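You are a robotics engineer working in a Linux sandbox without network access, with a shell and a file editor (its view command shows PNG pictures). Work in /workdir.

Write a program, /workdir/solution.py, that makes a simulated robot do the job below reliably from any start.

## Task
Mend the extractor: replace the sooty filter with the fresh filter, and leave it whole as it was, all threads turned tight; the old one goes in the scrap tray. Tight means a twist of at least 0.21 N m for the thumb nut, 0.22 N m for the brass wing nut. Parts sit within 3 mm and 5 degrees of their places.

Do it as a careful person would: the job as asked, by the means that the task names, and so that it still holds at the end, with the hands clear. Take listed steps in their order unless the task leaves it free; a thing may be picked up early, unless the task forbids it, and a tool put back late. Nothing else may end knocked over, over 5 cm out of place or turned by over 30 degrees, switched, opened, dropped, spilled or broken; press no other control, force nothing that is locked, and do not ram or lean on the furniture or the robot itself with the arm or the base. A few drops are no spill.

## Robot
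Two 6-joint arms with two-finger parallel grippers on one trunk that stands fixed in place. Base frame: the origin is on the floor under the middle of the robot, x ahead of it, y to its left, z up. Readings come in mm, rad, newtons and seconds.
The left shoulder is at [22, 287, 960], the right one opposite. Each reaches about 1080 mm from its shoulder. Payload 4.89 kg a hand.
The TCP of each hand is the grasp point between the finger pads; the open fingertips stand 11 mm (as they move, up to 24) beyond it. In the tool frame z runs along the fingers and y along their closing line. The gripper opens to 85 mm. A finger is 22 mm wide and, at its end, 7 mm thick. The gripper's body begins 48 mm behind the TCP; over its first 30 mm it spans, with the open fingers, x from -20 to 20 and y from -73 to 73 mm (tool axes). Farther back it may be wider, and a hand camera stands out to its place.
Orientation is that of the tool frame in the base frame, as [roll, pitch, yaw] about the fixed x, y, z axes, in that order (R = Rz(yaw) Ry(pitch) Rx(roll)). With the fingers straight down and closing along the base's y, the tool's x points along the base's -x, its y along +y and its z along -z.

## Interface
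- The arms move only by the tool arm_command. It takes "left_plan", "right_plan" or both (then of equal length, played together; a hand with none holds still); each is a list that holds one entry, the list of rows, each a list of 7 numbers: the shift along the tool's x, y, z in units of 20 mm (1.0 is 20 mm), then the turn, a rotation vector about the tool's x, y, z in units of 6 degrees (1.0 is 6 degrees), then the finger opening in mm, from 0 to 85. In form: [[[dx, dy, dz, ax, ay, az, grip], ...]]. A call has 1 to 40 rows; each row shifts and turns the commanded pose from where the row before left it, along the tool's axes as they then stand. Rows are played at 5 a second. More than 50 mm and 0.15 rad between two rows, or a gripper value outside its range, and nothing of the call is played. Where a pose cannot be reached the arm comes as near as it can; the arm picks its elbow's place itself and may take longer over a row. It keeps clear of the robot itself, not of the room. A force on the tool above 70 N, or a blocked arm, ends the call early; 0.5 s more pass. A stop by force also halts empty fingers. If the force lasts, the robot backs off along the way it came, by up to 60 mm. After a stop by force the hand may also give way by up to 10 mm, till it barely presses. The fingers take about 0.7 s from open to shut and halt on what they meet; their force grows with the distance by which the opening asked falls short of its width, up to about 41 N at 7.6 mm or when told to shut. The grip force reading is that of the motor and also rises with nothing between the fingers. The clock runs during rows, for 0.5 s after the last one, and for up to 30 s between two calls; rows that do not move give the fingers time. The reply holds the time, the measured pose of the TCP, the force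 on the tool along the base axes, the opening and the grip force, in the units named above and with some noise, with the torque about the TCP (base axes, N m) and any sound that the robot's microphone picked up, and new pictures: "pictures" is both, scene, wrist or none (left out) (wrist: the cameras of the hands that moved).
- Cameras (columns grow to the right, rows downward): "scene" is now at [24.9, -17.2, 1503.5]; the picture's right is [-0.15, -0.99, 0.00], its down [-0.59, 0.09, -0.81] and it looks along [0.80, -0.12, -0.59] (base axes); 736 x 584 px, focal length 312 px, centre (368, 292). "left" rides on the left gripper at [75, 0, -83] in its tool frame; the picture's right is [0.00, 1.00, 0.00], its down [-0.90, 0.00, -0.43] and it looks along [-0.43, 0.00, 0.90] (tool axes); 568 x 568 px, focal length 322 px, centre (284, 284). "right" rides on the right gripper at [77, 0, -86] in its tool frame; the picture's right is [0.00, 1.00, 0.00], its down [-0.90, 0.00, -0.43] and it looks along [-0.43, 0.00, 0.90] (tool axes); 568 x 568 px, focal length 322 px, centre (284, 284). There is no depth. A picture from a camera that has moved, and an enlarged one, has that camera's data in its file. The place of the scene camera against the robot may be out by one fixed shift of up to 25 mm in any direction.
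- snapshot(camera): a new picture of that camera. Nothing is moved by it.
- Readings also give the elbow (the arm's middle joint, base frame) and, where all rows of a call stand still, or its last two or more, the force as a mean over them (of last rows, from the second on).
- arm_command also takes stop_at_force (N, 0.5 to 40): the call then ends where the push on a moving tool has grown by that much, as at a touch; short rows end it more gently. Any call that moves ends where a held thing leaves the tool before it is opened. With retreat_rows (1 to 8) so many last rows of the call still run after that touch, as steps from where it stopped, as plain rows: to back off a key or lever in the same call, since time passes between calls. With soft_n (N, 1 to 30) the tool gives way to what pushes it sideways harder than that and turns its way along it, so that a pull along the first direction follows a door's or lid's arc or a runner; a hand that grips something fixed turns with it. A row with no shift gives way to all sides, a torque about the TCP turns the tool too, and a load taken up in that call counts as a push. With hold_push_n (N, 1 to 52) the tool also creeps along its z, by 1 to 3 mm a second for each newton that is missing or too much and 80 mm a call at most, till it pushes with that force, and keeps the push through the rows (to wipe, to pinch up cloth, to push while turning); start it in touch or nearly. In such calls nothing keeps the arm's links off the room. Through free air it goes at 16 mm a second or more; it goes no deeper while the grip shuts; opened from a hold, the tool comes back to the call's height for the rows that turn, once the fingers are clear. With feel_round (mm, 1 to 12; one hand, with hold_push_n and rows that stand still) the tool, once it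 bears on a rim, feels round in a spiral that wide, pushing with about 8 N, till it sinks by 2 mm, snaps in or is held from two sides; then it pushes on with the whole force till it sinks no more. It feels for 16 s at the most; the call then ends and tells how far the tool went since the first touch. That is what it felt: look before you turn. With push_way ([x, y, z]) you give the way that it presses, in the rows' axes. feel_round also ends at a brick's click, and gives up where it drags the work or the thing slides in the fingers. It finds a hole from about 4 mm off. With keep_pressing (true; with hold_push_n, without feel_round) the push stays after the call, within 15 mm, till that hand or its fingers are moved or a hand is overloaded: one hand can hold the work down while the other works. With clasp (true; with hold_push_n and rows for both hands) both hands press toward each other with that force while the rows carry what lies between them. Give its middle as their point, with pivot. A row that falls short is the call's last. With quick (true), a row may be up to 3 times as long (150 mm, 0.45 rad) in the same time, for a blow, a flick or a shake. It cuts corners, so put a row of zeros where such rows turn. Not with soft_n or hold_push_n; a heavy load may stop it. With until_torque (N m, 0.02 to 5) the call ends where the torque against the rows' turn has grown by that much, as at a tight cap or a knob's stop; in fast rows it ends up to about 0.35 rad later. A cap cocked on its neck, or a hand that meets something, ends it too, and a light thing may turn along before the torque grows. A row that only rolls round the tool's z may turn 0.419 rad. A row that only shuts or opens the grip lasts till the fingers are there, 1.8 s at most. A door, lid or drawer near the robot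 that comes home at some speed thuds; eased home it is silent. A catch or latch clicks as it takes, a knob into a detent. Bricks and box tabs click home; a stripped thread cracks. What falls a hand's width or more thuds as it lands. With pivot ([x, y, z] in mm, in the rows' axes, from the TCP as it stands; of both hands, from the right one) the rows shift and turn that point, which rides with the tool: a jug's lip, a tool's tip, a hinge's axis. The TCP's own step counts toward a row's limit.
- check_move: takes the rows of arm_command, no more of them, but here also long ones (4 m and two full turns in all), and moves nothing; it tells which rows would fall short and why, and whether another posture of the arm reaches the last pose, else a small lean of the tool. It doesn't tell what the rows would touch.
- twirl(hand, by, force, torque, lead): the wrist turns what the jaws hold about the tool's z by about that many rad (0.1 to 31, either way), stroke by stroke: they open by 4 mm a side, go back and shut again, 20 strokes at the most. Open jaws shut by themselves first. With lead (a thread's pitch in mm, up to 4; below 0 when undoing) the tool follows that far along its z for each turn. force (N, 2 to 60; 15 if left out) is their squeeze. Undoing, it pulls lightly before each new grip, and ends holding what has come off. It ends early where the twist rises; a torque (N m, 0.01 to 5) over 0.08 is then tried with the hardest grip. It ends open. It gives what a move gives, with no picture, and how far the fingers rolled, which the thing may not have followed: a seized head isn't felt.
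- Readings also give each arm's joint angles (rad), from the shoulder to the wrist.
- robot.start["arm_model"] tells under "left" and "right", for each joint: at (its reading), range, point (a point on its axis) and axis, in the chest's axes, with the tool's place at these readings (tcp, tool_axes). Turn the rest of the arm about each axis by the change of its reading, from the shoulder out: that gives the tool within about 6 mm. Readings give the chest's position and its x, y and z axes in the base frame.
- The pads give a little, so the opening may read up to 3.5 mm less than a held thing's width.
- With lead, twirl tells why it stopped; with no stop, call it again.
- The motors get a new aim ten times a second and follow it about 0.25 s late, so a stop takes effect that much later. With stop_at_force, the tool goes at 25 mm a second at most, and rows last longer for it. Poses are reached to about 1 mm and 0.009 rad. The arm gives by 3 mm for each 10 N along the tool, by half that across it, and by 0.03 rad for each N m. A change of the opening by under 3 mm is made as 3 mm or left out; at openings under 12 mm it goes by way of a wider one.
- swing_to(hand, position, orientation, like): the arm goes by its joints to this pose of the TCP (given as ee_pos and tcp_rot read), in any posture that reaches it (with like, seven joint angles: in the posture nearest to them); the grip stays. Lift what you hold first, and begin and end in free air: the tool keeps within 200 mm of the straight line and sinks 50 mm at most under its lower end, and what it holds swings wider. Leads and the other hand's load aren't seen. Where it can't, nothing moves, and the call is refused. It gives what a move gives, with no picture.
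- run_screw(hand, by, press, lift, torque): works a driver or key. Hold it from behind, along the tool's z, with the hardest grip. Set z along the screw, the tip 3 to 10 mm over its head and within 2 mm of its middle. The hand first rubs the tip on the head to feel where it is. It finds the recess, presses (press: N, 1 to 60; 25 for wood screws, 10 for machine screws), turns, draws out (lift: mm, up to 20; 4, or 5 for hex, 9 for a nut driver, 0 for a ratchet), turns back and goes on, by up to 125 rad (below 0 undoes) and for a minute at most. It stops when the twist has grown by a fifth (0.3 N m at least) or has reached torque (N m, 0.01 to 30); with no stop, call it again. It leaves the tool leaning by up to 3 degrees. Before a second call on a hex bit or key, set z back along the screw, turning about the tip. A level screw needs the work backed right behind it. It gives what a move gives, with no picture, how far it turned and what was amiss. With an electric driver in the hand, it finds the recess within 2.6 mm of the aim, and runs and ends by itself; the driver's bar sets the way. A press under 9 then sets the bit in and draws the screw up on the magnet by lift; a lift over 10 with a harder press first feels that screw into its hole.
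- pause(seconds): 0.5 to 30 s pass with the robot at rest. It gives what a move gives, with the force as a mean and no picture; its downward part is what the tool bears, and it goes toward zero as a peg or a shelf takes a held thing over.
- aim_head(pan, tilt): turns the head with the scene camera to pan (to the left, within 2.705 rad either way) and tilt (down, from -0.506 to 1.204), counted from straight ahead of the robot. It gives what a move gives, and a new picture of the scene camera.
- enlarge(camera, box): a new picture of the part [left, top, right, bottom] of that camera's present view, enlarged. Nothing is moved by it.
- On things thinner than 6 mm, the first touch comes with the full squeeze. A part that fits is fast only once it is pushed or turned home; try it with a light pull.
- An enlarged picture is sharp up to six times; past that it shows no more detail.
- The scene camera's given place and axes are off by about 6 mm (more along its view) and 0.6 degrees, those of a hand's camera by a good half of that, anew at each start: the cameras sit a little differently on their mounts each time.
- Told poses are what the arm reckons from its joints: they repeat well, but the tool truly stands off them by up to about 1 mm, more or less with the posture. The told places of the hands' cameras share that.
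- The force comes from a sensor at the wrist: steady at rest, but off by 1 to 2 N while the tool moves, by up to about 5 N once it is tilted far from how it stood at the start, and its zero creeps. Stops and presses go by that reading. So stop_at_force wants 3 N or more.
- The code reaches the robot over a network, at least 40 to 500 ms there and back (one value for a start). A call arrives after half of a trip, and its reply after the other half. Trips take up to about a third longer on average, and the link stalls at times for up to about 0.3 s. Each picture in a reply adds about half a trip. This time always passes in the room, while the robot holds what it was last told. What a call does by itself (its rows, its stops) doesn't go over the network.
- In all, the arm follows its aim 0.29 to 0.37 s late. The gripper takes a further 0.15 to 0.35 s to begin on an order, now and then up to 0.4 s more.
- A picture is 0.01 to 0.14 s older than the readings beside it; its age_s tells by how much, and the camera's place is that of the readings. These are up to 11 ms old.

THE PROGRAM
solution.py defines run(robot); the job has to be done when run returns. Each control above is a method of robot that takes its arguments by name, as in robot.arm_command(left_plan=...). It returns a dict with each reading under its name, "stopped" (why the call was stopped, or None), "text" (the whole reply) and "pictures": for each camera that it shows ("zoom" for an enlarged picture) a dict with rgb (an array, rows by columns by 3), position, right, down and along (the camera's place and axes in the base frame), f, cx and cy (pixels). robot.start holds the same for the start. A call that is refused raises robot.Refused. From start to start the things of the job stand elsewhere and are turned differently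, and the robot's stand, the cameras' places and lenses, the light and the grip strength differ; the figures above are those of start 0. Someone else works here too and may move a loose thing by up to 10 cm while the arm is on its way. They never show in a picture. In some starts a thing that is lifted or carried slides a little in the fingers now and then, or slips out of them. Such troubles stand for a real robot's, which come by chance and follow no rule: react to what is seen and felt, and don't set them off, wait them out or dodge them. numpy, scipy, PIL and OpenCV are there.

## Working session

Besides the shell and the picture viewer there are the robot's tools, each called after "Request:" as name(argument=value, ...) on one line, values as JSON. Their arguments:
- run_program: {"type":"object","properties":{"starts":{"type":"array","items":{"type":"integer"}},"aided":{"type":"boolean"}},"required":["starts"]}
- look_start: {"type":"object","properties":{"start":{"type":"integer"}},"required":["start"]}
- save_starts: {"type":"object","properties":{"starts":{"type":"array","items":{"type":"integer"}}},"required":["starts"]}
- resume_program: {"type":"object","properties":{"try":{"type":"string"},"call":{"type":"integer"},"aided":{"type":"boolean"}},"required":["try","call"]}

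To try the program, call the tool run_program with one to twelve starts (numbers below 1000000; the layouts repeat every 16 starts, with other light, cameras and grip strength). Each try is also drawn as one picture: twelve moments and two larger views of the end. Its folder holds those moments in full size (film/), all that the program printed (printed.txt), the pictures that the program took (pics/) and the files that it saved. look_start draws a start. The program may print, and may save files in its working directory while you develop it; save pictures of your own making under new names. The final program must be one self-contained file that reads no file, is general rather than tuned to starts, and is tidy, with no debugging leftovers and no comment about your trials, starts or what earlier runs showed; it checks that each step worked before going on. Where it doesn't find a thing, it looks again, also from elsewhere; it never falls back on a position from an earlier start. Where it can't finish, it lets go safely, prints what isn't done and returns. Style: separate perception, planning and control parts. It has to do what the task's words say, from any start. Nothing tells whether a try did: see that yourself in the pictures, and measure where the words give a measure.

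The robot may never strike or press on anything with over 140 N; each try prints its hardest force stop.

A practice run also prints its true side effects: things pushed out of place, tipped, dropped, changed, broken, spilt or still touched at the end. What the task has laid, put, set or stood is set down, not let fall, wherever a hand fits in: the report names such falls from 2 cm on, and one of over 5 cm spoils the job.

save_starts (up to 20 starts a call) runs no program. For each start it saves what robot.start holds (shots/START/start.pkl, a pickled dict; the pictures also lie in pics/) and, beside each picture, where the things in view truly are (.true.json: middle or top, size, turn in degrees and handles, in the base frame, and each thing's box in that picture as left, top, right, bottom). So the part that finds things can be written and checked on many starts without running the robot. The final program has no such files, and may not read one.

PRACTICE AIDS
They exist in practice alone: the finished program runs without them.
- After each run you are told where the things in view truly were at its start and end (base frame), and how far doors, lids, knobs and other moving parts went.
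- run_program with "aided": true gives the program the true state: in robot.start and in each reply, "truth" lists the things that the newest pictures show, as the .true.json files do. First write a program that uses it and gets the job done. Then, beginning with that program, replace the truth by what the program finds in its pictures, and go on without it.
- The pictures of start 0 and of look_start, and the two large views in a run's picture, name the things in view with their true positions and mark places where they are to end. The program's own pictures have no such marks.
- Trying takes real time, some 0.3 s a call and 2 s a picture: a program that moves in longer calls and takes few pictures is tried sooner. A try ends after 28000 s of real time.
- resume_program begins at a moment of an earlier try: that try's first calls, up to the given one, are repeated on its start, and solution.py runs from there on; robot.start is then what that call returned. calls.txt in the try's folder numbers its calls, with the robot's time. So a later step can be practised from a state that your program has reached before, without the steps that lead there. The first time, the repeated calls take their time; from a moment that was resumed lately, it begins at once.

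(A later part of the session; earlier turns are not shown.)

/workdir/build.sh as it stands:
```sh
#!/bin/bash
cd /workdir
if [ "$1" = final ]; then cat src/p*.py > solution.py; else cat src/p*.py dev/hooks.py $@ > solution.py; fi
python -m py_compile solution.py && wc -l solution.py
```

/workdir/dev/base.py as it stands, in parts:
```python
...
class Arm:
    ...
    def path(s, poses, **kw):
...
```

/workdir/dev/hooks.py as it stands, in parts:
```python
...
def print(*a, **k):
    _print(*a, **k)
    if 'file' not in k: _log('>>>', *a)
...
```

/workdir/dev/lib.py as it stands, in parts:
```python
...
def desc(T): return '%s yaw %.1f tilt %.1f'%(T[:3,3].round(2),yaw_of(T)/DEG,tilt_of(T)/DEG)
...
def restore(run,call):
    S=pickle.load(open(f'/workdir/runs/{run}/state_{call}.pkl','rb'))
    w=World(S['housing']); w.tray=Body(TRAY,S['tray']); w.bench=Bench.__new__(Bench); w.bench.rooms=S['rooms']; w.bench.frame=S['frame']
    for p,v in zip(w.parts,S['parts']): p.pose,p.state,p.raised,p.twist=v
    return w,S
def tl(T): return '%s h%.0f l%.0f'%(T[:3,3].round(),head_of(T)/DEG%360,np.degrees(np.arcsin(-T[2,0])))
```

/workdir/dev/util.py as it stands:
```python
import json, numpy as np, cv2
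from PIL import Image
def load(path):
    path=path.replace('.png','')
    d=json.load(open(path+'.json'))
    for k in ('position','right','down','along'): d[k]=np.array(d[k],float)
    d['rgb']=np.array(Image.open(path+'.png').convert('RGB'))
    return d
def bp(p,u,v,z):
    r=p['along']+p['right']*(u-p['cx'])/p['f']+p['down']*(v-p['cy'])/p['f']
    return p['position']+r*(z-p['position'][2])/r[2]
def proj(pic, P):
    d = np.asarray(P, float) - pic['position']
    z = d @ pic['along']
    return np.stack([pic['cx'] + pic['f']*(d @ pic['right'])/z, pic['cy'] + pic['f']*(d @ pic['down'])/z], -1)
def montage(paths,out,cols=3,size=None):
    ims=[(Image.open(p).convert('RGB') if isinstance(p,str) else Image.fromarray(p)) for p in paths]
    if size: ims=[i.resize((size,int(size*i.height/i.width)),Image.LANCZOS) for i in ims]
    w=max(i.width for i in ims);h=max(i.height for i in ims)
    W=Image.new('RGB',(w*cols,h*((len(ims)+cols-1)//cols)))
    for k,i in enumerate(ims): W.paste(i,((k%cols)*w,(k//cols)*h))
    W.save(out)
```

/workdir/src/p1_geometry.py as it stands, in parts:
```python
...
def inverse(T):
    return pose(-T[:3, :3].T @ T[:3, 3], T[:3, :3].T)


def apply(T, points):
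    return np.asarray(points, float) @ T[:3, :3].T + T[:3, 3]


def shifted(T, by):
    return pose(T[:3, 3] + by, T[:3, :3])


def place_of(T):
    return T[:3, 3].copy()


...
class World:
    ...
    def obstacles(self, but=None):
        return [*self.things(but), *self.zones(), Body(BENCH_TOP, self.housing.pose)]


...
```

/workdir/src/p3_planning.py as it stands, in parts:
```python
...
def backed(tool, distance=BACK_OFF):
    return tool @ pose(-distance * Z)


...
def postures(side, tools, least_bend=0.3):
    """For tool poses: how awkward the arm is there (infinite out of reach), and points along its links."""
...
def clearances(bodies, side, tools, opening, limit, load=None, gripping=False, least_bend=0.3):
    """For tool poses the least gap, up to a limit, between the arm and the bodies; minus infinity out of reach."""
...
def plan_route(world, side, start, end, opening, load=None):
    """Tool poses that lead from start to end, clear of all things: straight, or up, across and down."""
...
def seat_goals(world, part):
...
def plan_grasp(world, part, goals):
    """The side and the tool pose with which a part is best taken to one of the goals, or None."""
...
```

```bash
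cd /workdir/dev; cat mock.py | head -120; 
```

```text
import lib
from lib import *
import time, sys
C={0:(698,-38),5:(698,-38),6:(698,-38),8:(698,-38),12:(698,-38),1:(698,33),15:(698,33),2:(627,33),9:(627,33),3:(769,33),4:(769,33),11:(769,33),7:(769,104),10:(663,-2),13:(627,-38),14:(733,68)}
F=[(37,-163),(75,-154),(62,-204),(166,-104),(64,-190),(-47,-177),(73,-153),(87,-125),(176,-196),(182,10),(-1,-124),(186,-88),(198,-7),(178,-78),(205,66),(20,-163)]
out=[]
def tl(T): return 'h%.0f l%.0f'%(head_of(T)/DEG%360,np.degrees(np.arcsin(-T[2,0])))
def init(s,robot,side):
    s.side=side; s.opening=s.last_opening=85; s.part=s.load=None; s.pose=s.aim=home(side); s.width=85; s.camera=type('c',(),{'arm':s})()
def play(s,poses,opening=None,**k):
    s.opening=s.opening if opening is None else opening; s.last_opening=s.opening or s.last_opening
    bad=~np.isfinite(postures(s.side,np.array(poses),0.1)[0])
    if bad.any(): out.append('[UNREACH %s]'%sys._getframe(1).f_code.co_name)
    s.pose=s.aim=poses[-1]; s.width=s.opening or cur[0].kind.width
Arm.__init__=init; Arm.play=play
def lower(s,tool,catch,depth):
    h=0 if depth==7 else s.part.kind.lead
    s.play([shifted(tool,h*Z)]); return h
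Arm.lower=lower
lib.look_at=lambda cam,body,others,radius=10: body.pose
lib.look_at_load=lambda cam,load,m: load.pose
Camera.__init__=lambda s,*a: None
def undo(s):
    s.nut.pose=shifted(s.nut.pose,7.5*Z); s.nut.raised=7.5; s.angle=s.window.width
    s.expected_yaw=s.window.start+s.angle+10*DEG
    s.arm.play([s.tool(s.angle)],0); s.comes_off(); out.append('U(%s W%.0f %s)'%(s.arm.side[0],s.window.width/DEG,tl(s.arm.pose).split()[1]))
def do_up(s):
    s.nut.pose=shifted(s.nut.pose,-7.5*Z); s.nut.raised=0; s.angle=s.window.width*float(sys.argv[2]) if len(sys.argv)>2 else s.window.width
    y=yaw_of(s.nut.pose)
    s.arm.play([s.tool(s.angle)],0); out.append('T(%s W%.0f %s a%.0f hold%.0f)'%(s.arm.side[0],s.window.width/DEG,tl(s.arm.pose).split()[1],s.window.wing_angle(y)/DEG,min(map(s.window.hold,y-SEATING))/DEG))
Turner.undo=undo; Turner.do_up=do_up
cur=[None]
_rel=Hands.release
def rel(s,arm,state,T):
    out.append('%s %s %s'%(arm.side[0],tl(arm.pose),apply(inverse(s.world.housing.pose),place_of(T))[:2].round().astype(int) if state=='loose' else '')); _rel(s,arm,state,T)
Hands.release=rel
lib.print=lambda *a: out.append('<<%s>>'%a[0]) if 'tight' not in a[0] and 'replaced' not in a[0] else None
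def bench(frame,f,ta):
    B=Bench.__new__(Bench); B.frame=frame
    xs,ys=np.meshgrid(*[np.arange(-500,500,4.)+2]*2)
    top=((xs>-305)&(xs<370)&(ys>-262)&(ys<-80))|((xs>150)&(xs<280)&(ys>-100)&(ys<-20))
    for t in np.linspace(0,1,8): top&=np.hypot(xs-f[0]-t*90,ys-f[1]-t*70)>40
    B.rooms=cv2.distanceTransform(top.astype(np.uint8),cv2.DIST_L2,5)*4
    return B
def run_one(L,f=None):
    out.clear(); t=time.time()
    job=Job(type('r',(),{'Refused':KeyError})())
    def survey():
        w=job.world=job.hands.world=World(upright((*C[L],900),-45*DEG)); fr=w.housing.pose
        w.tray=Body(TRAY,fr@pose((-182 if L==5 else -215,0,0))); w.bench=bench(fr,F[L],0)
        w.new_filter.pose=fr@pose((*(f or F[L]),0)); w.new_filter.state='loose'
        job.reserved=[Body(COWL,parking_goals(w,w.cowl).poses[0])]
    job.survey=survey
    ins=job.insist
    def insist(step,part):
        cur[0]=part; out.append('|'+step.__name__[0]+':'+part.name[:3]); ins(step,part)
    job.insist=insist
    job.do()
    print(L,C[L],' '.join(out),'%.0fs'%(time.time()-t),flush=True)
if __name__=='__main__':
    for L in eval(sys.argv[1]): run_one(L)
```

```bash
cd /workdir; ./build.sh; cd dev; OMP_NUM_THREADS=1 timeout 500 python mock.py "[0,7,13]" 2>&1 | cut -c1-900
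```

```text
1907 solution.py
0 (698, -38) |p:rig U(r W104 l15) r h185 l15 [ 200 -180] |p:lef U(l W114 l15) l h155 l15 [ -80 -140] |p:cow r h195 l22 [-200 -180] |p:thu U(r W180 l-0) r h185 l-0 [ 300 -180] |p:lid r h195 l-0 [220 -80] |s:soo l h165 l15 [-215    0] |f:fre r h195 l8  |f:lid r h195 l-0  |t:thu r h195 l-0  T(r W180 l-0 a-10 hold37) |f:cow r h210 l15  |t:lef l h158 l15  T(l W114 l15 a112 hold29) |t:rig r h328 l15  T(r W104 l15 a112 hold19) 17s
7 (769, 104) |p:rig U(r W56 l-63) r h95 l-63 [ 220 -200] |p:lef U(l W114 l15) l h155 l15 [   0 -200] |p:cow l h165 l22 [-180 -180] |p:thu U(l W180 l-0) l h155 l-0 [ -20 -140] |p:lid r h180 l30 [ 280 -160] |s:soo l h180 l15 [-215    0] |f:fre l h165 l8  |f:lid r h210 l22  |t:thu l h165 l8  T(l W180 l-0 a1 hold26) |f:cow l h165 l22  |t:lef l h168 l15  T(l W114 l15 a102 hold39) |t:rig r h103 l-42  T(r W56 l-63 a85 hold-2) 18s
13 (627, -38) |p:rig U(r W114 l-30) r h185 l-30 [ 100 -200] |p:lef U(l W114 l15) l h155 l15 [  60 -140] |p:cow r h210 l8 [-120 -180] |p:thu U(l W180 l-0) l h125 l-0 [  40 -200] |p:lid r h180 l-0 [ 280 -180] |s:soo r h225 l-0 [-215    0] |f:fre r h210 l-0  |f:lid r h210 l-0  |t:thu l h150 l-0  T(l W180 l-0 a2 hold25) |f:cow r h210 l8  |t:lef l h153 l15  T(l W114 l15 a117 hold24) |t:rig r h188 l-20  T(r W114 l-30 a82 hold59) 20s
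```

Request:
run_program(starts=[192,194,195,197,198,199,200,201,202,205,206,207], aided=false)

```text
start 192: the program ran to its end; ended at 1753 s after 733 calls; force stops 0; side effects: none; picture: runs/041_start192/film.png
truly, at the start (base frame, mm): fresh filter middle [609.0, -179.0, 942.0], turned 86.0 degrees; intake cowl middle [698.0, -38.0, 1062.0], turned -45.0 degrees; brass wing nut middle [639.0, 21.0, 990.0], turned -45.0 degrees; brass wing nut middle [757.0, -96.0, 990.0], turned -45.0 degrees; fume scrap top [546.0, 114.0, 904.0], turned -45.0 degrees; scrap tray middle [546.0, 114.0, 915.0], turned -45.0 degrees
truly, at the end (base frame, mm): fresh filter middle [699.0, -37.0, 1018.0], turned 87.0 degrees; intake cowl middle [698.0, -38.0, 1062.0], turned -46.0 degrees; brass wing nut middle [639.0, 21.0, 990.0], turned -37.0 degrees; brass wing nut middle [756.0, -97.0, 990.0], turned -53.0 degrees; sooty filter middle [546.0, 115.0, 946.0], turned -30.0 degrees; fume scrap top [546.0, 114.0, 904.0], turned -45.0 degrees
truly, parts that move: left workbench drawer slides from 0 (shut) to 415 (open) mm: 0 at the start, 0 to 0 on the way, 0 at the end
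The thumb nut is tight: it bore 0.39 N m.
The left wing nut is tight: it bore 0.39 N m.
The right wing nut is tight: it bore 0.53 N m.
The filter is replaced and the extractor is closed.
END real 2197 pics 161

start 194: the program ran to its end; ended at 1592 s after 699 calls; force stops 0; side effects: none; picture: runs/041_start194/film.png
truly, at the start (base frame, mm): fresh filter middle [526.0, -155.0, 942.0], turned 43.0 degrees; intake cowl middle [627.0, 33.0, 1062.0], turned -45.0 degrees; brass wing nut middle [569.0, 92.0, 990.0], turned -45.0 degrees; brass wing nut middle [686.0, -26.0, 990.0], turned -45.0 degrees; fume scrap top [475.0, 185.0, 904.0], turned -45.0 degrees; scrap tray middle [475.0, 185.0, 915.0], turned -45.0 degrees; leaflet middle [715.0, 326.0, 1020.0], turned -45.0 degrees; extractor housing middle [627.0, 33.0, 995.0], turned -45.0 degrees
truly, at the end (base frame, mm): intake cowl middle [628.0, 32.0, 1062.0], turned -45.0 degrees; brass wing nut middle [568.0, 91.0, 990.0], turned -33.0 degrees; brass wing nut middle [685.0, -26.0, 990.0], turned -45.0 degrees; sooty filter middle [475.0, 184.0, 946.0], turned -31.0 degrees; fume scrap top [475.0, 185.0, 904.0], turned -45.0 degrees
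truly, parts that move: left workbench drawer slides from 0 (shut) to 415 (open) mm: 0 at the start, 0 to 0 on the way, 0 at the end
The thumb nut is tight: it bore 0.44 N m.
The left wing nut is tight: it bore 0.42 N m.
The right wing nut is tight: it bore 0.43 N m.
The filter is replaced and the extractor is closed.
END real 2066 pics 153

start 195: the program ran to its end; ended at 2187 s after 872 calls; force stops 0; side effects: none; picture: runs/041_start195/film.png
truly, at the start (base frame, mm): fresh filter middle [813.0, -158.0, 942.0], turned -70.0 degrees; intake cowl middle [769.0, 33.0, 1062.0], turned -45.0 degrees; brass wing nut middle [710.0, 92.0, 990.0], turned -45.0 degrees; brass wing nut middle [827.0, -25.0, 990.0], turned -45.0 degrees; fume scrap top [617.0, 185.0, 904.0], turned -45.0 degrees
truly, at the end (base frame, mm): intake cowl middle [768.0, 32.0, 1062.0], turned -45.0 degrees; brass wing nut middle [710.0, 91.0, 990.0], turned -29.0 degrees; brass wing nut middle [827.0, -27.0, 990.0], turned -77.0 degrees; sooty filter middle [616.0, 185.0, 946.0], turned -47.0 degrees; fume scrap top [617.0, 185.0, 904.0], turned -45.0 degrees
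truly, parts that move: left workbench drawer slides from 0 (shut) to 415 (open) mm: 0 at the start, 0 to 0 on the way, 0 at the end
The thumb nut is tight: it bore 0.38 N m.
The left wing nut is tight: it bore 0.41 N m.
The right wing nut is tight: it bore 0.40 N m.
The filter is replaced and the extractor is closed.
END real 2692 pics 194

start 197: the program ran to its end; ended at 1763 s after 733 calls; force stops 0; side effects: none; picture: runs/041_start197/film.png
truly, at the start (base frame, mm): fresh filter middle [539.0, -130.0, 942.0], turned -59.0 degrees; intake cowl middle [698.0, -38.0, 1062.0], turned -45.0 degrees; brass wing nut middle [639.0, 21.0, 990.0], turned -45.0 degrees; brass wing nut middle [757.0, -96.0, 990.0], turned -45.0 degrees; fume scrap top [571.0, 92.0, 904.0], turned 137.0 degrees; scrap tray middle [571.0, 92.0, 915.0], turned 137.0 degrees; leaflet middle [780.0, 255.0, 1020.0], turned -45.0 degrees
truly, at the end (base frame, mm): fresh filter middle [697.0, -39.0, 1018.0], turned -61.0 degrees; intake cowl middle [697.0, -39.0, 1062.0], turned -45.0 degrees; brass wing nut middle [639.0, 21.0, 990.0], turned -36.0 degrees; brass wing nut middle [756.0, -97.0, 990.0], turned -155.0 degrees; sooty filter middle [571.0, 93.0, 946.0], turned -28.0 degrees; fume scrap top [571.0, 92.0, 904.0], turned 137.0 degrees
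truly, parts that move: left workbench drawer slides from 0 (shut) to 415 (open) mm: 0 at the start, 0 to 0 on the way, 0 at the end
The thumb nut is tight: it bore 0.41 N m.
The left wing nut is tight: it bore 0.40 N m.
The right wing nut is tight: it bore 0.45 N m.
The filter is replaced and the extractor is closed.
END real 2174 pics 166

start 198: the program ran to its end; ended at 1742 s after 740 calls; force stops 0; side effects: none; picture: runs/041_start198/film.png
truly, at the start (base frame, mm): fresh filter middle [641.0, -198.0, 942.0], turned -143.0 degrees; intake cowl middle [698.0, -38.0, 1062.0], turned -45.0 degrees; brass wing nut middle [639.0, 21.0, 990.0], turned -45.0 degrees; brass wing nut middle [757.0, -96.0, 990.0], turned -45.0 degrees; fume scrap top [546.0, 114.0, 904.0], turned -45.0 degrees; scrap tray middle [546.0, 114.0, 915.0], turned -45.0 degrees
truly, at the end (base frame, mm): fresh filter middle [697.0, -37.0, 1018.0], turned -143.0 degrees; intake cowl middle [697.0, -38.0, 1062.0], turned -45.0 degrees; brass wing nut middle [639.0, 21.0, 990.0], turned -30.0 degrees; brass wing nut middle [756.0, -97.0, 990.0], turned 145.0 degrees; sooty filter middle [546.0, 114.0, 946.0], turned -30.0 degrees; fume scrap top [546.0, 114.0, 904.0], turned -45.0 degrees
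truly, parts that move: left workbench drawer slides from 0 (shut) to 415 (open) mm: 0 at the start, 0 to 0 on the way, 0 at the end
The thumb nut is tight: it bore 0.38 N m.
The left wing nut is tight: it bore 0.41 N m.
The right wing nut is tight: it bore 0.41 N m.
The filter is replaced and the extractor is closed.
END real 2216 pics 164

start 199: the program ran to its end; ended at 2047 s after 869 calls; force stops 0; side effects: none; picture: runs/041_start199/film.png
truly, at the start (base frame, mm): fresh filter middle [742.0, -46.0, 942.0], turned -119.0 degrees; intake cowl middle [769.0, 104.0, 1062.0], turned -45.0 degrees; brass wing nut middle [710.0, 162.0, 990.0], turned -45.0 degrees; brass wing nut middle [827.0, 45.0, 990.0], turned -45.0 degrees; fume scrap top [617.0, 256.0, 904.0], turned -45.0 degrees; scrap tray middle [617.0, 256.0, 915.0], turned -45.0 degrees
truly, at the end (base frame, mm): intake cowl middle [770.0, 101.0, 1062.0], turned -46.0 degrees; brass wing nut middle [712.0, 160.0, 990.0], turned -31.0 degrees; brass wing nut middle [828.0, 41.0, 990.0], turned 92.0 degrees; sooty filter middle [616.0, 256.0, 946.0], turned -31.0 degrees; fume scrap top [617.0, 256.0, 904.0], turned -45.0 degrees
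truly, parts that move: left workbench drawer slides from 0 (shut) to 415 (open) mm: 0 at the start, 0 to 0 on the way, 0 at the end
The thumb nut is tight: it bore 0.36 N m.
The left wing nut is tight: it bore 0.40 N m.
The right wing nut is tight: it bore 0.37 N m.
The filter is replaced and the extractor is closed.
END real 2545 pics 192

start 200: the program ran to its end; ended at 1648 s after 742 calls; force stops 0; side effects: none; picture: runs/041_start200/film.png
truly, at the start (base frame, mm): fresh filter middle [684.0, -301.0, 942.0], turned -83.0 degrees; intake cowl middle [698.0, -38.0, 1062.0], turned -45.0 degrees; brass wing nut middle [639.0, 21.0, 990.0], turned -45.0 degrees; brass wing nut middle [757.0, -96.0, 990.0], turned -45.0 degrees; fume scrap top [546.0, 114.0, 904.0], turned -45.0 degrees; scrap tray middle [546.0, 114.0, 915.0], turned -45.0 degrees
truly, at the end (base frame, mm): fresh filter middle [697.0, -39.0, 1018.0], turned -68.0 degrees; intake cowl middle [698.0, -39.0, 1062.0], turned -45.0 degrees; brass wing nut middle [639.0, 21.0, 990.0], turned -39.0 degrees; brass wing nut middle [756.0, -97.0, 990.0], turned -37.0 degrees; sooty filter middle [546.0, 116.0, 946.0], turned -30.0 degrees; fume scrap top [546.0, 114.0, 904.0], turned -45.0 degrees
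truly, parts that move: left workbench drawer slides from 0 (shut) to 415 (open) mm: 0 at the start, 0 to 0 on the way, 0 at the end
The thumb nut is tight: it bore 0.40 N m.
The left wing nut is tight: it bore 0.40 N m.
The right wing nut is tight: it bore 0.46 N m.
The filter is replaced and the extractor is closed.
END real 2099 pics 162

start 201: the program ran to its end; ended at 1708 s after 700 calls; force stops 0; side effects: none; picture: runs/041_start201/film.png
truly, at the start (base frame, mm): fresh filter middle [763.0, -89.0, 942.0], turned 179.0 degrees; intake cowl middle [627.0, 33.0, 1062.0], turned -45.0 degrees; brass wing nut middle [569.0, 92.0, 990.0], turned -45.0 degrees; brass wing nut middle [686.0, -25.0, 990.0], turned -45.0 degrees; fume scrap top [475.0, 185.0, 904.0], turned -45.0 degrees; scrap tray middle [475.0, 185.0, 915.0], turned -45.0 degrees; extractor housing middle [627.0, 33.0, 995.0], turned -45.0 degrees; leaflet middle [715.0, 326.0, 1020.0], turned -45.0 degrees
truly, at the end (base frame, mm): intake cowl middle [626.0, 34.0, 1062.0], turned -45.0 degrees; brass wing nut middle [568.0, 92.0, 990.0], turned -27.0 degrees; brass wing nut middle [685.0, -26.0, 990.0], turned -157.0 degrees; sooty filter middle [474.0, 187.0, 946.0], turned -30.0 degrees; fume scrap top [475.0, 185.0, 904.0], turned -45.0 degrees
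truly, parts that move: left workbench drawer slides from 0 (shut) to 415 (open) mm: 0 at the start, 0 to 0 on the way, 0 at the end
The thumb nut is tight: it bore 0.36 N m.
The left wing nut is tight: it bore 0.44 N m.
The right wing nut is tight: it bore 0.57 N m.
The filter is replaced and the extractor is closed.
END real 2151 pics 156

start 202: the program ran to its end; ended at 1632 s after 739 calls; force stops 0; side effects: none; picture: runs/041_start202/film.png
truly, at the start (base frame, mm): fresh filter middle [574.0, -89.0, 942.0], turned 145.0 degrees; intake cowl middle [663.0, -2.0, 1062.0], turned -45.0 degrees; brass wing nut middle [604.0, 57.0, 990.0], turned -45.0 degrees; brass wing nut middle [721.0, -61.0, 990.0], turned -45.0 degrees; fume scrap top [511.0, 150.0, 904.0], turned -45.0 degrees; extractor housing middle [663.0, -2.0, 995.0], turned -45.0 degrees; scrap tray middle [511.0, 150.0, 915.0], turned -45.0 degrees
truly, at the end (base frame, mm): fresh filter middle [661.0, -3.0, 1018.0], turned 142.0 degrees; intake cowl middle [662.0, -2.0, 1062.0], turned -45.0 degrees; brass wing nut middle [603.0, 56.0, 990.0], turned -42.0 degrees; brass wing nut middle [720.0, -61.0, 990.0], turned -44.0 degrees; sooty filter middle [509.0, 151.0, 946.0], turned -30.0 degrees; fume scrap top [511.0, 150.0, 904.0], turned -45.0 degrees
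truly, parts that move: left workbench drawer slides from 0 (shut) to 415 (open) mm: 0 at the start, 0 to 0 on the way, 0 at the end
The thumb nut is tight: it bore 0.39 N m.
The left wing nut is tight: it bore 0.41 N m.
The right wing nut is tight: it bore 0.47 N m.
The filter is replaced and the extractor is closed.
END real 2094 pics 163

start 205: the program ran to its end; ended at 1610 s after 696 calls; force stops 0; side effects: none; picture: runs/041_start205/film.png
truly, at the start (base frame, mm): fresh filter middle [698.0, -219.0, 942.0], turned -15.0 degrees; intake cowl middle [627.0, -38.0, 1062.0], turned -45.0 degrees; brass wing nut middle [569.0, 21.0, 990.0], turned -45.0 degrees; brass wing nut middle [686.0, -96.0, 990.0], turned -45.0 degrees; fume scrap top [475.0, 114.0, 904.0], turned -45.0 degrees; scrap tray middle [475.0, 114.0, 915.0], turned -45.0 degrees
truly, at the end (base frame, mm): fresh filter middle [627.0, -39.0, 1018.0], turned 0.0 degrees; intake cowl middle [627.0, -39.0, 1062.0], turned -45.0 degrees; brass wing nut middle [568.0, 21.0, 990.0], turned -40.0 degrees; brass wing nut middle [685.0, -97.0, 990.0], turned 30.0 degrees; sooty filter middle [478.0, 115.0, 946.0], turned -15.0 degrees; fume scrap top [475.0, 114.0, 904.0], turned -45.0 degrees
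truly, parts that move: left workbench drawer slides from 0 (shut) to 415 (open) mm: 0 at the start, 0 to 0 on the way, 0 at the end
The thumb nut is tight: it bore 0.43 N m.
The left wing nut is tight: it bore 0.40 N m.
Trying again: row 1 steps farther than a row can; nothing moved.
The right wing nut is tight: it bore 0.64 N m.
The filter is replaced and the extractor is closed.
END real 2046 pics 154

start 206: the program ran to its end; ended at 2364 s after 1034 calls; force stops 0; side effects: none; picture: runs/041_start206/film.png
truly, at the start (base frame, mm): fresh filter middle [925.0, -30.0, 942.0], turned 23.0 degrees; intake cowl middle [733.0, 68.0, 1062.0], turned -45.0 degrees; brass wing nut middle [675.0, 127.0, 990.0], turned -45.0 degrees; brass wing nut middle [792.0, 10.0, 990.0], turned -45.0 degrees; fume scrap top [581.0, 220.0, 904.0], turned -45.0 degrees; scrap tray middle [581.0, 220.0, 915.0], turned -45.0 degrees
truly, at the end (base frame, mm): intake cowl middle [732.0, 64.0, 1062.0], turned -47.0 degrees; brass wing nut middle [676.0, 125.0, 990.0], turned -8.0 degrees; brass wing nut middle [789.0, 2.0, 990.0], turned -78.0 degrees; sooty filter middle [582.0, 221.0, 946.0], turned -30.0 degrees; fume scrap top [581.0, 220.0, 904.0], turned -45.0 degrees
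truly, parts that move: left workbench drawer slides from 0 (shut) to 415 (open) mm: 0 at the start, 0 to 0 on the way, 0 at the end
The thumb nut is tight: it bore 0.40 N m.
The left wing nut is tight: it bore 0.41 N m.
The right wing nut is tight: it bore 0.43 N m.
The filter is replaced and the extractor is closed.
END real 2828 pics 222

start 207: the program ran to its end; ended at 865 s after 356 calls; force stops 0; side effects: none; picture: runs/041_start207/film.png
truly, at the start (base frame, mm): fresh filter middle [597.0, -96.0, 942.0], turned -165.0 degrees; intake cowl middle [698.0, 33.0, 1062.0], turned -45.0 degrees; brass wing nut middle [639.0, 92.0, 990.0], turned -45.0 degrees; brass wing nut middle [757.0, -26.0, 990.0], turned -45.0 degrees; fume scrap top [546.0, 185.0, 904.0], turned -45.0 degrees; scrap tray middle [546.0, 185.0, 915.0], turned -45.0 degrees
truly, at the end (base frame, mm): fresh filter middle [698.0, 33.0, 1018.0], turned -150.0 degrees; filter lid middle [796.0, -180.0, 908.0], turned -75.0 degrees; intake cowl middle [726.0, -249.0, 986.0], turned -46.0 degrees; thumb nut middle [415.0, 33.0, 909.0], turned -134.0 degrees; brass wing nut middle [415.0, 90.0, 910.0], turned -15.0 degrees; brass wing nut middle [485.0, 18.0, 910.0], turned -135.0 degrees; sooty filter middle [544.0, 187.0, 946.0], turned -46.0 degrees; fume scrap top [546.0, 185.0, 904.0], turned -45.0 degrees
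truly, parts that move: left workbench drawer slides from 0 (shut) to 415 (open) mm: 0 at the start, 0 to 0 on the way, 0 at the end
Trying again: the right hand has no clear way.
Trying again: the right hand has no clear way.
Trying again: the right hand has no clear way.
Trying again: the right hand has no clear way.
Trying again: the right hand has no clear way.
Trying again: the right hand has no clear way.
Trying again: the right hand has no clear way.
Trying again: the right hand has no clear way.
Stopped: the right hand has no clear way. Not done: fit the lid, tighten the thumb nut, fit the cowl, tighten the left wing nut, tighten the right wing nut.
END real 1118 pics 90
```

```bash
cd /workdir; tail -32 runs/041_start207/log.txt | cut -c1-170; ls runs/041_start207; echo; grep -n -B14 -A8 "farther" runs/041_start205/log.txt | cut -c1-200
```

```text
 804.8 #325    load filter p80 sup 0.77 [548.9 186.  952.3] y-45 t0 no truth
 804.8 #325    load filter p80 sup 0.77 [548.9 186.  952.3] y-45 t0 no truth
 804.8 #326    look_at<confirm scrap tray p81 sup 0.83 [544.4 187.1 900.7] y-45 t0 no truth
 808.1 #327 travel left [ 542.   187.9 1032.7] h165 l8 off 0.1
 808.1 #328    load filter p82 sup 0.78 [543.8 186.8 952. ] y-45 t0 no truth
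 808.1 #328    load filter p82 sup 0.78 [543.8 186.8 952. ] y-45 t0 no truth
 808.1 #329    look_at<confirm scrap tray p83 sup 0.83 [544.3 187.2 900.8] y-45 t0 no truth
 816.0 #332 lower -> -0.4 lat [ 0.3 -0.4] w 57.6
 819.8 #335    look_at<release filter p84 sup 0.59 [543.  187.4 905.1] y-45 t0 no truth
 819.8 #335 === fit fresh filter real 1064
 823.6 #336 travel left [ 589.   -89.9 1031.3] h150 l8 off 1.8
 823.6 #337    look_at<confirm filter p85 sup 0.81 [597.4 -95.8 899.8] y-45 t0 no truth
 828.2 #340    look_at<approach filter p86 sup 0.80 [597.4 -96.  899.6] y-45 t0 no truth
 839.4 #344 travel left [ 696.1   33.3 1189.9] h165 l8 off 0.6
 839.4 #345    load filter p87 sup 0.85 [ 697.8   33.4 1108.9] y-30 t1 no truth
 839.4 #345    load filter p87 sup 0.85 [ 697.8   33.4 1108.9] y-30 t1 no truth
 847.4 #348    load filter p88 sup 0.82 [698.3  32.2 997.4] y-30 t0 no truth
 847.4 #348    load filter p88 sup 0.82 [698.3  32.2 997.4] y-30 t0 no truth
 847.4 #349    look_at<put_on extractor housing p89 sup 0.89 [697.9  33.5 899.6] y-45 t0 no truth
 854.6 #352 lower -> -0.8 lat [0.1 0.1] w 58.0
 858.6 #355    look_at<release filter p90 sup 0.77 [698.1  33.4 975.7] y-30 t0 no truth
 858.6 #355 === fit lid real 1109
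 864.5 #356 travel left [ 350.  450. 1260.] h180 l-0 off 1.5
 864.5 #356 >>> Trying again: the right hand has no clear way.
 864.5 #356 >>> Trying again: the right hand has no clear way.
 864.5 #356 >>> Trying again: the right hand has no clear way.
 864.5 #356 >>> Trying again: the right hand has no clear way.
 864.5 #356 >>> Trying again: the right hand has no clear way.
 864.5 #356 >>> Trying again: the right hand has no clear way.
 864.5 #356 >>> Trying again: the right hand has no clear way.
 864.5 #356 >>> Stopped: the right hand has no clear way. Not done: fit the lid, tighten the thumb nut, fit the cowl, tighten the left wing nut, tighten the right wing nu
 864.5 #356 >>> END real 1118 pics 90
calls.txt
film
film.png
fits.pkl
log.txt
pics
printed.txt
solution.py
state_134.pkl
state_19.pkl
state_226.pkl
state_243.pkl
state_295.pkl
state_312.pkl
state_335.pkl
state_355.pkl
state_356.pkl

233-1346.2 #582    look_at<confirm brass wing nut p127 sup 0.80 [ 558.8 -251.4  899.9] y15 t0 no truth
234-1350.4 #585    look_at<approach brass wing nut p128 sup 0.82 [ 558.7 -251.5  900.6] y15 t0 no truth
235-1362.5 #589 travel right [ 683.6 -105.1 1037.7] h266 l15 off 1.2
236-1362.5 #590    load brass wing nut p129 sup 0.83 [ 684.7  -97.1 1006.4] y74 t1 no truth
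237-1362.5 #590    load brass wing nut p129 sup 0.83 [ 684.7  -97.1 1006.4] y74 t1 no truth
238-1364.5 #592    look_at<put_on extractor housing p130 sup 0.83 [626.8 -39.9 899.7] y-45 t0 no truth
239-1369.1 #595 lower -> 13.4 lat [0.2 0.3] w 16.4
240-1372.6 #596    !! stopped stopped in row 2 (right hand): it sank and bears again, or is held from two sides; the commanded pose is now the measured one
241-1372.6 #596 FEEL moved [-0.1  1.3 -6.6] w 15.9
242-1376.2 #599    look_at<release brass wing nut p131 sup 0.50 [686.2 -97.5 987.5] y77 t0 no truth
243-1383.8 #600 travel right [ 708.6 -120.7 1060.5] h134 l-30 off 1.0
244-1383.8 #601    look_at<confirm brass wing nut p132 sup 0.84 [685.9 -98.3 987.1] y68 t0 no truth
245-1388.2 #604    look_at<approach brass wing nut p133 sup 0.83 [686.  -98.2 986.7] y68 t0 no truth
246-1388.2 #604 window right start 192 W 114 [ 690.1 -104.1 1017.2] h125 l-30
247:1391.6 #606 >>> Trying again: row 1 steps farther than a row can; nothing moved.
248-1397.2 #609 travel right [ 709.2 -120.6 1059.7] h136 l-30 off 0.6
249-1397.2 #610    look_at<confirm brass wing nut p134 sup 0.84 [686.  -98.3 986.6] y68 t0 no truth
250-1401.7 #613    look_at<approach brass wing nut p135 sup 0.84 [686.1 -98.3 986.2] y68 t0 no truth
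251-1401.7 #613 window right start 194 W 114 [ 691.6 -104.  1016.1] h136 l-30
252-1411.5 #617   stroke h7.5 a114 w15.9  F [-6.1 -9.1  2.7] tw 0.03 piv [685.4 -98.9] st 0 p136 sup 0.85 y68 z985.1 no truth
253-1421.4 #621   stroke h7.0 a114 w36.0  F [-2.4  1.6  0.2] tw 0.04 piv [685.2 -98.6] st 0 p137 sup 0.88 y101 z985.2 no truth
254-1431.6 #625   stroke h6.6 a114 w15.9  F [-3.   2.7  0.8] tw 0.03 piv [685.  -98.2] st 0 p138 sup 0.89 y-13 z984.6 no truth
255-1442.3 #629   stroke h6.2 a114 w15.9  F [-1.7 -0.6 -0. ] tw -0.00 piv [684.8 -98.2] st 0 p139 sup 0.85 y-120 z985.4 no truth
```

```bash
cd /workdir; grep -n "===\|housing\|window\|!!\|FEEL\|lower" runs/041_start206/log.txt | cut -c1-150
```

```text
21:  61.4 #31 === park right wing nut real 92
25:  79.7 #37 window right start 54 W 64 [ 790.2   -1.5 1001.3] h87 l-63
27:  97.1 #45    !! stopped stopped in row 15 (right hand): the held thing left the tool; the commanded pose is now the measured one
67: 496.2 #188 lower -> -1.3 lat [-0.3 -0.4] w 16.0
69: 500.2 #191 === park left wing nut real 714
74: 517.0 #197 window left start 78 W 114 [ 669.4  130.8 1010. ] h136 l15
98: 715.3 #280 lower -> 1.0 lat [-0.4 -0.4] w 16.0
100: 719.3 #283 === park cowl real 1035
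107: 752.3 #296 lower -> 2.3 lat [ 0.1 -0.9] w 51.1
109: 756.3 #299 === park thumb nut real 1081
113: 763.8 #304 window left start 72 W 180 [ 734.1   66.9 1105.8] h162 l0
132: 929.1 #352 lower -> 0.0 lat [-0.  -0.3] w 30.0
134: 933.1 #355 === park lid real 1240
142: 975.9 #369 lower -> -1.2 lat [ 0.2 -0.5] w 27.3
144: 979.7 #372 === scrap sooty filter real 1289
157:1022.2 #390 lower -> 0.3 lat [-0.1 -0.5] w 57.3
159:1026.1 #393 === fit fresh filter real 1325
169:1060.7 #408    look_at<put_on extractor housing p109 sup 0.71 [731.6  69.  898.3] y-45 t0 no truth
170:1068.0 #411 lower -> -1.2 lat [-0.1 -0.2] w 57.7
172:1072.0 #414 === fit lid real 1361
179:1095.8 #426    look_at<put_on extractor housing p114 sup 0.75 [730.8  68.9 898.3] y-45 t0 no truth
180:1101.2 #429 lower -> 28.4 lat [ 0.5 -0.5] w 28.1
181:1107.2 #430    !! stopped stopped in row 2 (right hand): it sank and bears again, or is held from two sides; the commanded pose is now the measure
182:1107.2 #430 FEEL moved [  1.9   0.9 -29.9] w 28.1
184:1111.2 #433 === tighten thumb nut real 1397
192:1141.4 #446    look_at<put_on extractor housing p119 sup 0.78 [733.4  67.8 900.1] y-45 t0 no truth
193:1146.6 #449 lower -> 12.6 lat [-0.2 -0.2] w 29.2
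194:1164.3 #450 FEEL moved [-0.3  0.9 -5.1] w 28.9
199:1175.3 #458 window left start 252 W 180 [ 733.3   66.8 1113.3] h162 l-0
215:1342.6 #522 === fit cowl real 1658
224:1370.6 #536    look_at<put_on extractor housing p127 sup 0.93 [731.4  68.7 900.7] y-45 t0 no truth
225:1376.6 #539 lower -> 19.9 lat [-0.2  0. ] w 51.9
226:1381.8 #540    !! stopped stopped in row 2 (left hand): it sank and bears again, or is held from two sides; the commanded pose is now the measured
227:1381.8 #540 FEEL moved [  0.9  -1.  -18. ] w 51.9
229:1385.8 #543 === tighten left wing nut real 1718
237:1418.0 #556    look_at<put_on extractor housing p132 sup 0.75 [732.   68.1 898.2] y-45 t0 no truth
238:1423.7 #559 lower -> 6.1 lat [0.3 0.2] w 16.0
244:1443.5 #568 window left start 190 W 112 [ 670.4  130.9 1017.3] h133 l15
266:1637.0 #657 === tighten right wing nut real 2016
274:1675.6 #670    look_at<put_on extractor housing p158 sup 0.94 [730.4  68.7 898.3] y-45 t0 no truth
275:1680.8 #673 lower -> 11.7 lat [0.2 0.4] w 16.4
276:1699.0 #674 FEEL moved [-1.7 -7.  -7.9] w 16.0
281:1712.2 #682 window right start 104 W 54 [ 784.    -7.6 1012.2] h78 l-55
```

```bash
cd /workdir; sed -n 266,300p runs/041_start206/log.txt | cut -c1-190; grep -n "^ *67[0-9]\b" runs/041_start206/calls.txt | cut -c1-400; cat dev/lib.py
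```

```text
1637.0 #657 === tighten right wing nut real 2016
1648.5 #658 travel left [ 350.  450. 1260.] h180 l-0 off 2.7
1655.3 #659 travel right [491.   68.3 972.7] h153 l-30 off 2.1
1655.3 #660    look_at<confirm brass wing nut p155 sup 0.82 [462.2  82.8 899.3] y-15 t0 no truth
1660.0 #663    look_at<approach brass wing nut p156 sup 0.81 [462.9  82.5 898.4] y-15 t0 no truth
1673.5 #667 travel right [ 793.2    2.4 1037.6] h113 l-30 off 1.3
1673.5 #668    load brass wing nut p157 sup 0.84 [ 789.5    8.6 1006. ] y-54 t1 no truth
1673.5 #668    load brass wing nut p157 sup 0.85 [ 789.6    8.4 1005.4] y-54 t1 no truth
1675.6 #670    look_at<put_on extractor housing p158 sup 0.94 [730.4  68.7 898.3] y-45 t0 no truth
1680.8 #673 lower -> 11.7 lat [0.2 0.4] w 16.4
1699.0 #674 FEEL moved [-1.7 -7.  -7.9] w 16.0
1703.5 #677    look_at<release brass wing nut p159 sup 0.65 [786.3   3.3 986.5] y-50 t0 no truth
1707.4 #678 travel right [ 773.4  -48.2 1041.2] h76 l-55 off 0.0
1707.4 #679    look_at<confirm brass wing nut p160 sup 0.80 [787.2   4.  985.7] y-48 t0 no truth
1712.2 #682    look_at<approach brass wing nut p161 sup 0.80 [787.3   4.  985.4] y-48 t0 no truth
1712.2 #682 window right start 104 W 54 [ 784.    -7.6 1012.2] h78 l-55
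1722.2 #686   stroke h7.5 a54 w16.0  F [ 2.6 -0.5  2.2] tw -0.12 piv [787.5   3.8] st 0 p162 sup 0.82 y-48 z984.7 no truth
1732.1 #690   stroke h7.3 a54 w16.0  F [ 3.7  1.3 -0.2] tw 0.08 piv [787.9   3.6] st 0 p163 sup 0.82 y-110 z985.2 no truth
1742.0 #694   stroke h7.1 a24 w35.5 RES F [ 0.1 -1.5 -0.8] tw -0.03 piv [787.9   3.6] st 0 p164 sup 0.81 y-150 z984.6 no truth
1751.8 #698   stroke h7.1 a54 w35.9  F [-1.6  1.7  0.6] tw -0.02 piv [787.8   3.8] st 0 p165 sup 0.58 y-176 z984.2 no truth
1760.9 #702   stroke h6.9 a19 w16.0 RES F [-0.2 -1.9 -1.2] tw 0.01 piv [787.8   3.8] st 0 p166 sup 0.42 y127 z984.4 no truth
1767.8 #706   stroke h6.8 a15 w16.8 RES F [-0.1 -2.  -1. ] tw -0.05 piv [787.8   3.8] st 0 p167 sup 0.80 y105 z984.5 no truth
1779.5 #710   stroke h6.7 a54 w16.0  F [-1.3  0.9  1.2] tw 0.02 piv [787.7   4. ] st 0 p168 sup 0.83 y90 z984.7 no truth
1791.0 #714   stroke h6.5 a54 w35.1  F [3.5 1.5 1.4] tw 0.06 piv [788.1   3.9] st 0 p169 sup 0.80 y33 z984.1 no truth
1804.5 #718   stroke h6.3 a54 w16.0  F [-0.9  0.   1.2] tw -0.00 piv [788.1   3.9] st 0 p170 sup 0.56 y-22 z983.6 no truth
1813.1 #722   stroke h6.0 a30 w16.0 RES F [-0.5 -2.8 -0.8] tw -0.02 piv [788.1   3.9] st 0 p171 sup 0.81 y-110 z983.6 no truth
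1820.5 #726   stroke h6.0 a54 w16.0  F [0.7 1.2 0.8] tw 0.07 piv [788.1   3.9] st 0 p172 sup 0.80 y-126 z983.6 no truth
1828.6 #730   stroke h5.9 a17 w35.5 RES F [-0.6 -2.3 -0.9] tw -0.08 piv [788.1   3.9] st 0 p173 sup 0.56 y-154 z983.7 no truth
1834.4 #734   stroke h5.8 a7 w35.9 RES F [ 0.5 -2.1 -1.7] tw -0.02 piv [788.1   3.9] st 0 p174 sup 0.78 y-167 z983.9 no truth
1841.3 #738   stroke h5.8 a11 w35.9 RES F [-1.  -1.9 -0.8] tw -0.10 piv [788.1   3.9] st 0 p175 sup 0.60 y-172 z983.2 no truth
1849.8 #742   stroke h5.8 a54 w35.9  F [3.7 1.3 1.4] tw 0.03 piv [788.5   3.7] st 0 p176 sup 0.78 y174 z984.0 no truth
1861.8 #746   stroke h5.6 a54 w16.0  F [-0.6  1.5  1.1] tw -0.00 piv [788.5   3.9] st 0 p177 sup 0.83 y130 z982.9 no truth
1872.4 #750   stroke h5.4 a54 w16.0  F [0.4 2.1 0.9] tw -0.04 piv [788.6   4. ] st 0 p178 sup 0.82 y71 z983.1 no truth
1880.8 #754   stroke h5.3 a13 w35.5 RES F [ 0.2 -1.9 -1.1] tw 0.03 piv [788.6   4. ] st 0 p179 sup 0.68 y29 z982.7 no truth
1887.9 #758   stroke h5.2 a19 w35.9 RES F [-0.5 -0.8 -0.6] tw 0.02 piv [788.6   4. ] st 0 p180 sup 0.79 y16 z983.6 no truth
670:670 1675.7 s enlarge
671:671 1677.3 s arm_command
672:672 1678.7 s arm_command
673:673 1680.8 s arm_command
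674:674 1699.0 s arm_command
675:675 1701.5 s arm_command
676:676 1703.5 s arm_command
677:677 1703.6 s enlarge
678:678 1707.4 s arm_command
679:679 1707.5 s enlarge
import sys, json, glob, os
sys.path.insert(0,'/workdir/dev')
for _f in sorted(glob.glob('/workdir/src/p*.py')): exec(compile(open(_f).read(),_f,'exec'))
from util import load, montage
np.set_printoptions(precision=2,suppress=True,linewidth=200)
def draw(view, bodies, others=(), img=None, col=(0,255,0), k=1):
    img=cv2.resize(view.rgb,None,fx=k,fy=k,interpolation=cv2.INTER_CUBIC) if img is None else img
    for b in bodies:
        P,_=outline(b,view,others)
        for u,v in view.project(apply(b.pose,P))[0]*k: cv2.circle(img,(int((u-.5)*16),int((v-.5)*16)),14,col,-1,cv2.LINE_AA,4)
    return img
def desc(T): return '%s yaw %.1f tilt %.1f'%(T[:3,3].round(2),yaw_of(T)/DEG,tilt_of(T)/DEG)
import pickle
SH={'extractor housing':HOUSING,'intake cowl':COWL,'filter':FILTER,'filter lid':LID,'thumb nut':THUMB_NUT,'brass wing nut':WING_NUT,'scrap tray':TRAY,'pads':OPEN_PADS}
def fits(run):
    F=pickle.load(open(f'/workdir/runs/{run}/fits.pkl','rb'))
    pics=sorted(glob.glob(f'/workdir/runs/{run}/pics/*.json'))
    return F
def picture_of(run,f):
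    """the saved picture whose told camera matches"""
    best=None
    for j in sorted(glob.glob(f'/workdir/runs/{run}/pics/*.json')):
        if 'true' in j: continue
        n=int(os.path.basename(j).split('_')[0])
        if n<=f['call']+f.get('skip',0): best=j
    return best[:-5]
def restore(run,call):
    S=pickle.load(open(f'/workdir/runs/{run}/state_{call}.pkl','rb'))
    w=World(S['housing']); w.tray=Body(TRAY,S['tray']); w.bench=Bench.__new__(Bench); w.bench.rooms=S['rooms']; w.bench.frame=S['frame']
    for p,v in zip(w.parts,S['parts']): p.pose,p.state,p.raised,p.twist=v
    return w,S
def tl(T): return '%s h%.0f l%.0f'%(T[:3,3].round(),head_of(T)/DEG%360,np.degrees(np.arcsin(-T[2,0])))
```

```bash
cd /workdir; for r in runs/041_start*; do echo $r $(grep "===\|FEEL\|lower" $r/log.txt | sed -n '/fit fresh/,$p' | awk '{if($3=="===")printf "| %s ", substr($5,1,5); else if($3=="lower") printf "%s ", $5; else {s=$0; sub(/.*moved/,"",s); sub(/ w .*/,"",s); printf "F%s ", s}}'); done
```

```text
runs/041_start192 | fresh 1.1 | lid 0.5 | thumb 7.6 | cowl 2.1 | left 7.7 | right 8.2 F [-0.4 -0.4 -0.4]
runs/041_start194 | fresh 0.4 | lid 0.2 | thumb 13.2 F [ 0.1 1.9 -6.3] | cowl 1.7 | left 8.2 F [ 0.3 0.2 -0.3] | right 7.5
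runs/041_start195 | fresh -0.2 | lid 28.4 F [ 2. 0.3 -30.1] | thumb 12.6 F [ 2.1 -0.1 -6.6] | cowl 0.4 | left 13.9 F [-0.6 1.1 -6.1] | right 11.6 F [-0.2 -2.1 -6.5]
runs/041_start197 | fresh 1.2 | lid 0.4 | thumb 13.4 F [ 1.8 0.5 -6.1] | cowl 2.6 | left 7.7 | right 14.7 F [ 1. -0.2 -6.1]
runs/041_start198 | fresh 0.8 | lid 23.3 F [ 0.9 0.6 -23.7] | thumb 13.2 F [ 2.2 -0.7 -6.5] | cowl 0.8 | left 7.0 | right 7.3
runs/041_start199 | fresh -1.6 | lid -1.9 | thumb 10.5 F [ 1.2 -0.8 -6.2] | cowl -0.9 | left 6.0 | right 10.8 F [-0.5 -3.2 -6.5]
runs/041_start200 | fresh 0.8 | lid -0.8 | thumb 13.2 F [ 1.1 1.8 -6.4] | cowl 1.8 | left 9.5 F [-0.2 0.1 -0.1] | right 7.6
runs/041_start201 | fresh 0.4 | lid 15.2 F [ -0.7 0.9 -15.7] | thumb 12.7 F [ 2.1 1.7 -6.1] | cowl -0.4 | left 13.9 F [ 0.1 1. -6.5] | right 7.3
runs/041_start202 | fresh 1.0 | lid 0.8 | thumb 13.4 F [ 2.2 -0.4 -6.4] | cowl 2.5 | left 12.8 F [ 0.7 -0.5 -5.2] | right 14.8 F [ 2. -0.3 -6.6]
runs/041_start205 | fresh 0.9 | lid -0.1 | thumb 12.3 F [ 1.8 -0.3 -6.1] | cowl 1.2 | left 7.2 | right 13.4 F [-0.1 1.3 -6.6]
runs/041_start206 | fresh -1.2 | lid 28.4 F [ 1.9 0.9 -29.9] | thumb 12.6 F [-0.3 0.9 -5.1] | cowl 19.9 F [ 0.9 -1. -18. ] | left 6.1 | right 11.7 F [-1.7 -7. -7.9]
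runs/041_start207 | fresh -0.8 | lid
```

```bash
cd /workdir; for s in 192 201 205 202 199; do echo $s; grep "nips\|is tight" runs/041_start$s/log.txt | tail -4 | cut -c1-220; done; grep -h "heard" runs/041_*/log.txt | head
```

```text
192
1456.8 #600     nips 0:1 4:3 8:6 12:4 16:2 20:4 24:3 28:6 32:6 36:3 40:6 44:13 48:14 52:17 56:21 60:27 64:33 68:39 72:45 -> 0.39
1462.8 #603 >>> The left wing nut is tight: it bore 0.39 N m.
1741.2 #729     nips 13:-4 17:15 21:22 25:32 29:32 33:32 37:27 41:24 45:20 49:15 53:9 57:5 61:-1 65:-7 69:12 73:47 77:51 81:61 -> 0.53
1747.4 #732 >>> The right wing nut is tight: it bore 0.53 N m.
201
1441.1 #586     nips 0:-5 4:-2 8:-4 12:-3 16:-3 20:-3 24:-2 28:-2 32:4 36:7 40:12 44:17 48:22 52:29 56:37 60:43 64:53 -> 0.44
1446.5 #589 >>> The left wing nut is tight: it bore 0.44 N m.
1696.8 #696     nips 0:26 4:51 8:51 12:69 -> 0.57
1702.5 #699 >>> The right wing nut is tight: it bore 0.57 N m.
205
1326.7 #576     nips 0:-3 4:-2 8:3 12:1 16:1 20:2 24:3 28:0 32:3 36:0 40:4 44:7 48:3 52:8 56:17 60:19 64:25 68:36 72:42 76:42 -> 0.40
1331.2 #579 >>> The left wing nut is tight: it bore 0.40 N m.
1599.2 #691     nips 0:67 4:90 8:101 -> 0.64
1605.0 #694 >>> The right wing nut is tight: it bore 0.64 N m.
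202
1361.0 #607     nips 0:0 4:3 8:3 12:3 16:4 20:5 24:4 28:2 32:4 36:2 40:4 44:3 48:7 52:10 56:16 60:20 64:24 68:25 72:37 76:38 80:47 -> 0.41
1367.3 #610 >>> The left wing nut is tight: it bore 0.41 N m.
1621.6 #735     nips 11:-3 15:28 19:30 23:37 27:33 31:30 35:24 39:19 43:16 47:9 51:9 55:2 59:-7 63:12 67:40 71:44 75:56 -> 0.47
1626.7 #738 >>> The right wing nut is tight: it bore 0.47 N m.
199
1995.6 #832     nips 0:18 4:21 8:13 12:11 16:12 20:10 24:15 28:-3 28:2 -> 0.15
2017.0 #851     nips 0:14 4:11 8:22 12:19 16:17 20:15 24:10 28:15 32:5 36:11 40:12 44:8 48:9 52:8 56:9 60:9 -> 0.19
2034.8 #865     nips 0:13 4:9 8:9 12:20 16:23 20:28 24:31 28:42 32:31 36:30 40:51 -> 0.37
2039.9 #868 >>> The right wing nut is tight: it bore 0.37 N m.
```

```bash
cd /workdir/dev; cat > /tmp/t207.py <<'EOF'
import sys; sys.path.insert(0,'/workdir/dev')
from lib import *
w,S=restore('041_start207',356)
print({k:tl(v[0]) for k,v in S['arms'].items()})
for p in w.parts: print(p.name,p.state,desc(p.pose),apply(inverse(w.housing.pose),place_of(p.pose)).round())
side,tool=plan_grasp(w,w.lid,seat_goals(w,w.lid))
print(side,tl(tool),tl(backed(tool)))
st=S['arms'][side][0]
end=backed(tool)
print('end gaps',clearances(w.obstacles(),side,np.array([st,end]),85,22,None,least_bend=0.12))
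for dz in (0,20,40,60,100,150,200):
    T=shifted(end,dz*Z); print(dz,clearances(w.obstacles(),side,T[None],85,22,None,least_bend=0.12),postures(side,T[None],0.12)[0])
try: print(len(plan_route(w,side,st,end,85)))
except NoWay as e: print(e)
try: print(len(plan_route(w,side,st,end,54)))
except NoWay as e: print(e)
EOF
OMP_NUM_THREADS=1 python /tmp/t207.py
```

```text
{'left': '[ 349.  450. 1261.] h180 l-0', 'right': '[ 352. -452. 1260.] h180 l-0'}
right wing nut loose [485.18  17.88 901.08] yaw -135.1 tilt 0.0 [-140. -161.    0.]
left wing nut loose [415.51  90.   899.93] yaw -15.3 tilt 0.0 [-240. -160.   -1.]
cowl loose [ 725.95 -249.94  901.89] yaw -45.6 tilt 0.0 [ 220. -181.    1.]
thumb nut loose [416.17  32.94 899.38] yaw -135.1 tilt 0.0 [-199. -199.   -2.]
lid loose [ 796.5  -180.3   900.83] yaw -75.1 tilt 0.0 [221. -82.  -0.]
sooty filter loose [543.   187.39 905.13] yaw -45.0 tilt 0.0 [-218.   -1.    4.]
fresh filter seated [698.15  33.44 975.67] yaw -29.9 tilt 0.0 [ 0.  0. 75.]
right [ 796. -180.  931.] h180 l-0 [ 796. -180.  981.] h180 l-0
end gaps [22.    9.05]
0 [9.05] [0.04]
20 [9.05] [0.04]
40 [17.85] [0.04]
60 [17.85] [0.04]
100 [22.] [0.07]
150 [22.] [0.35]
200 [22.] [0.81]
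the right hand has no clear way
the right hand has no clear way
```

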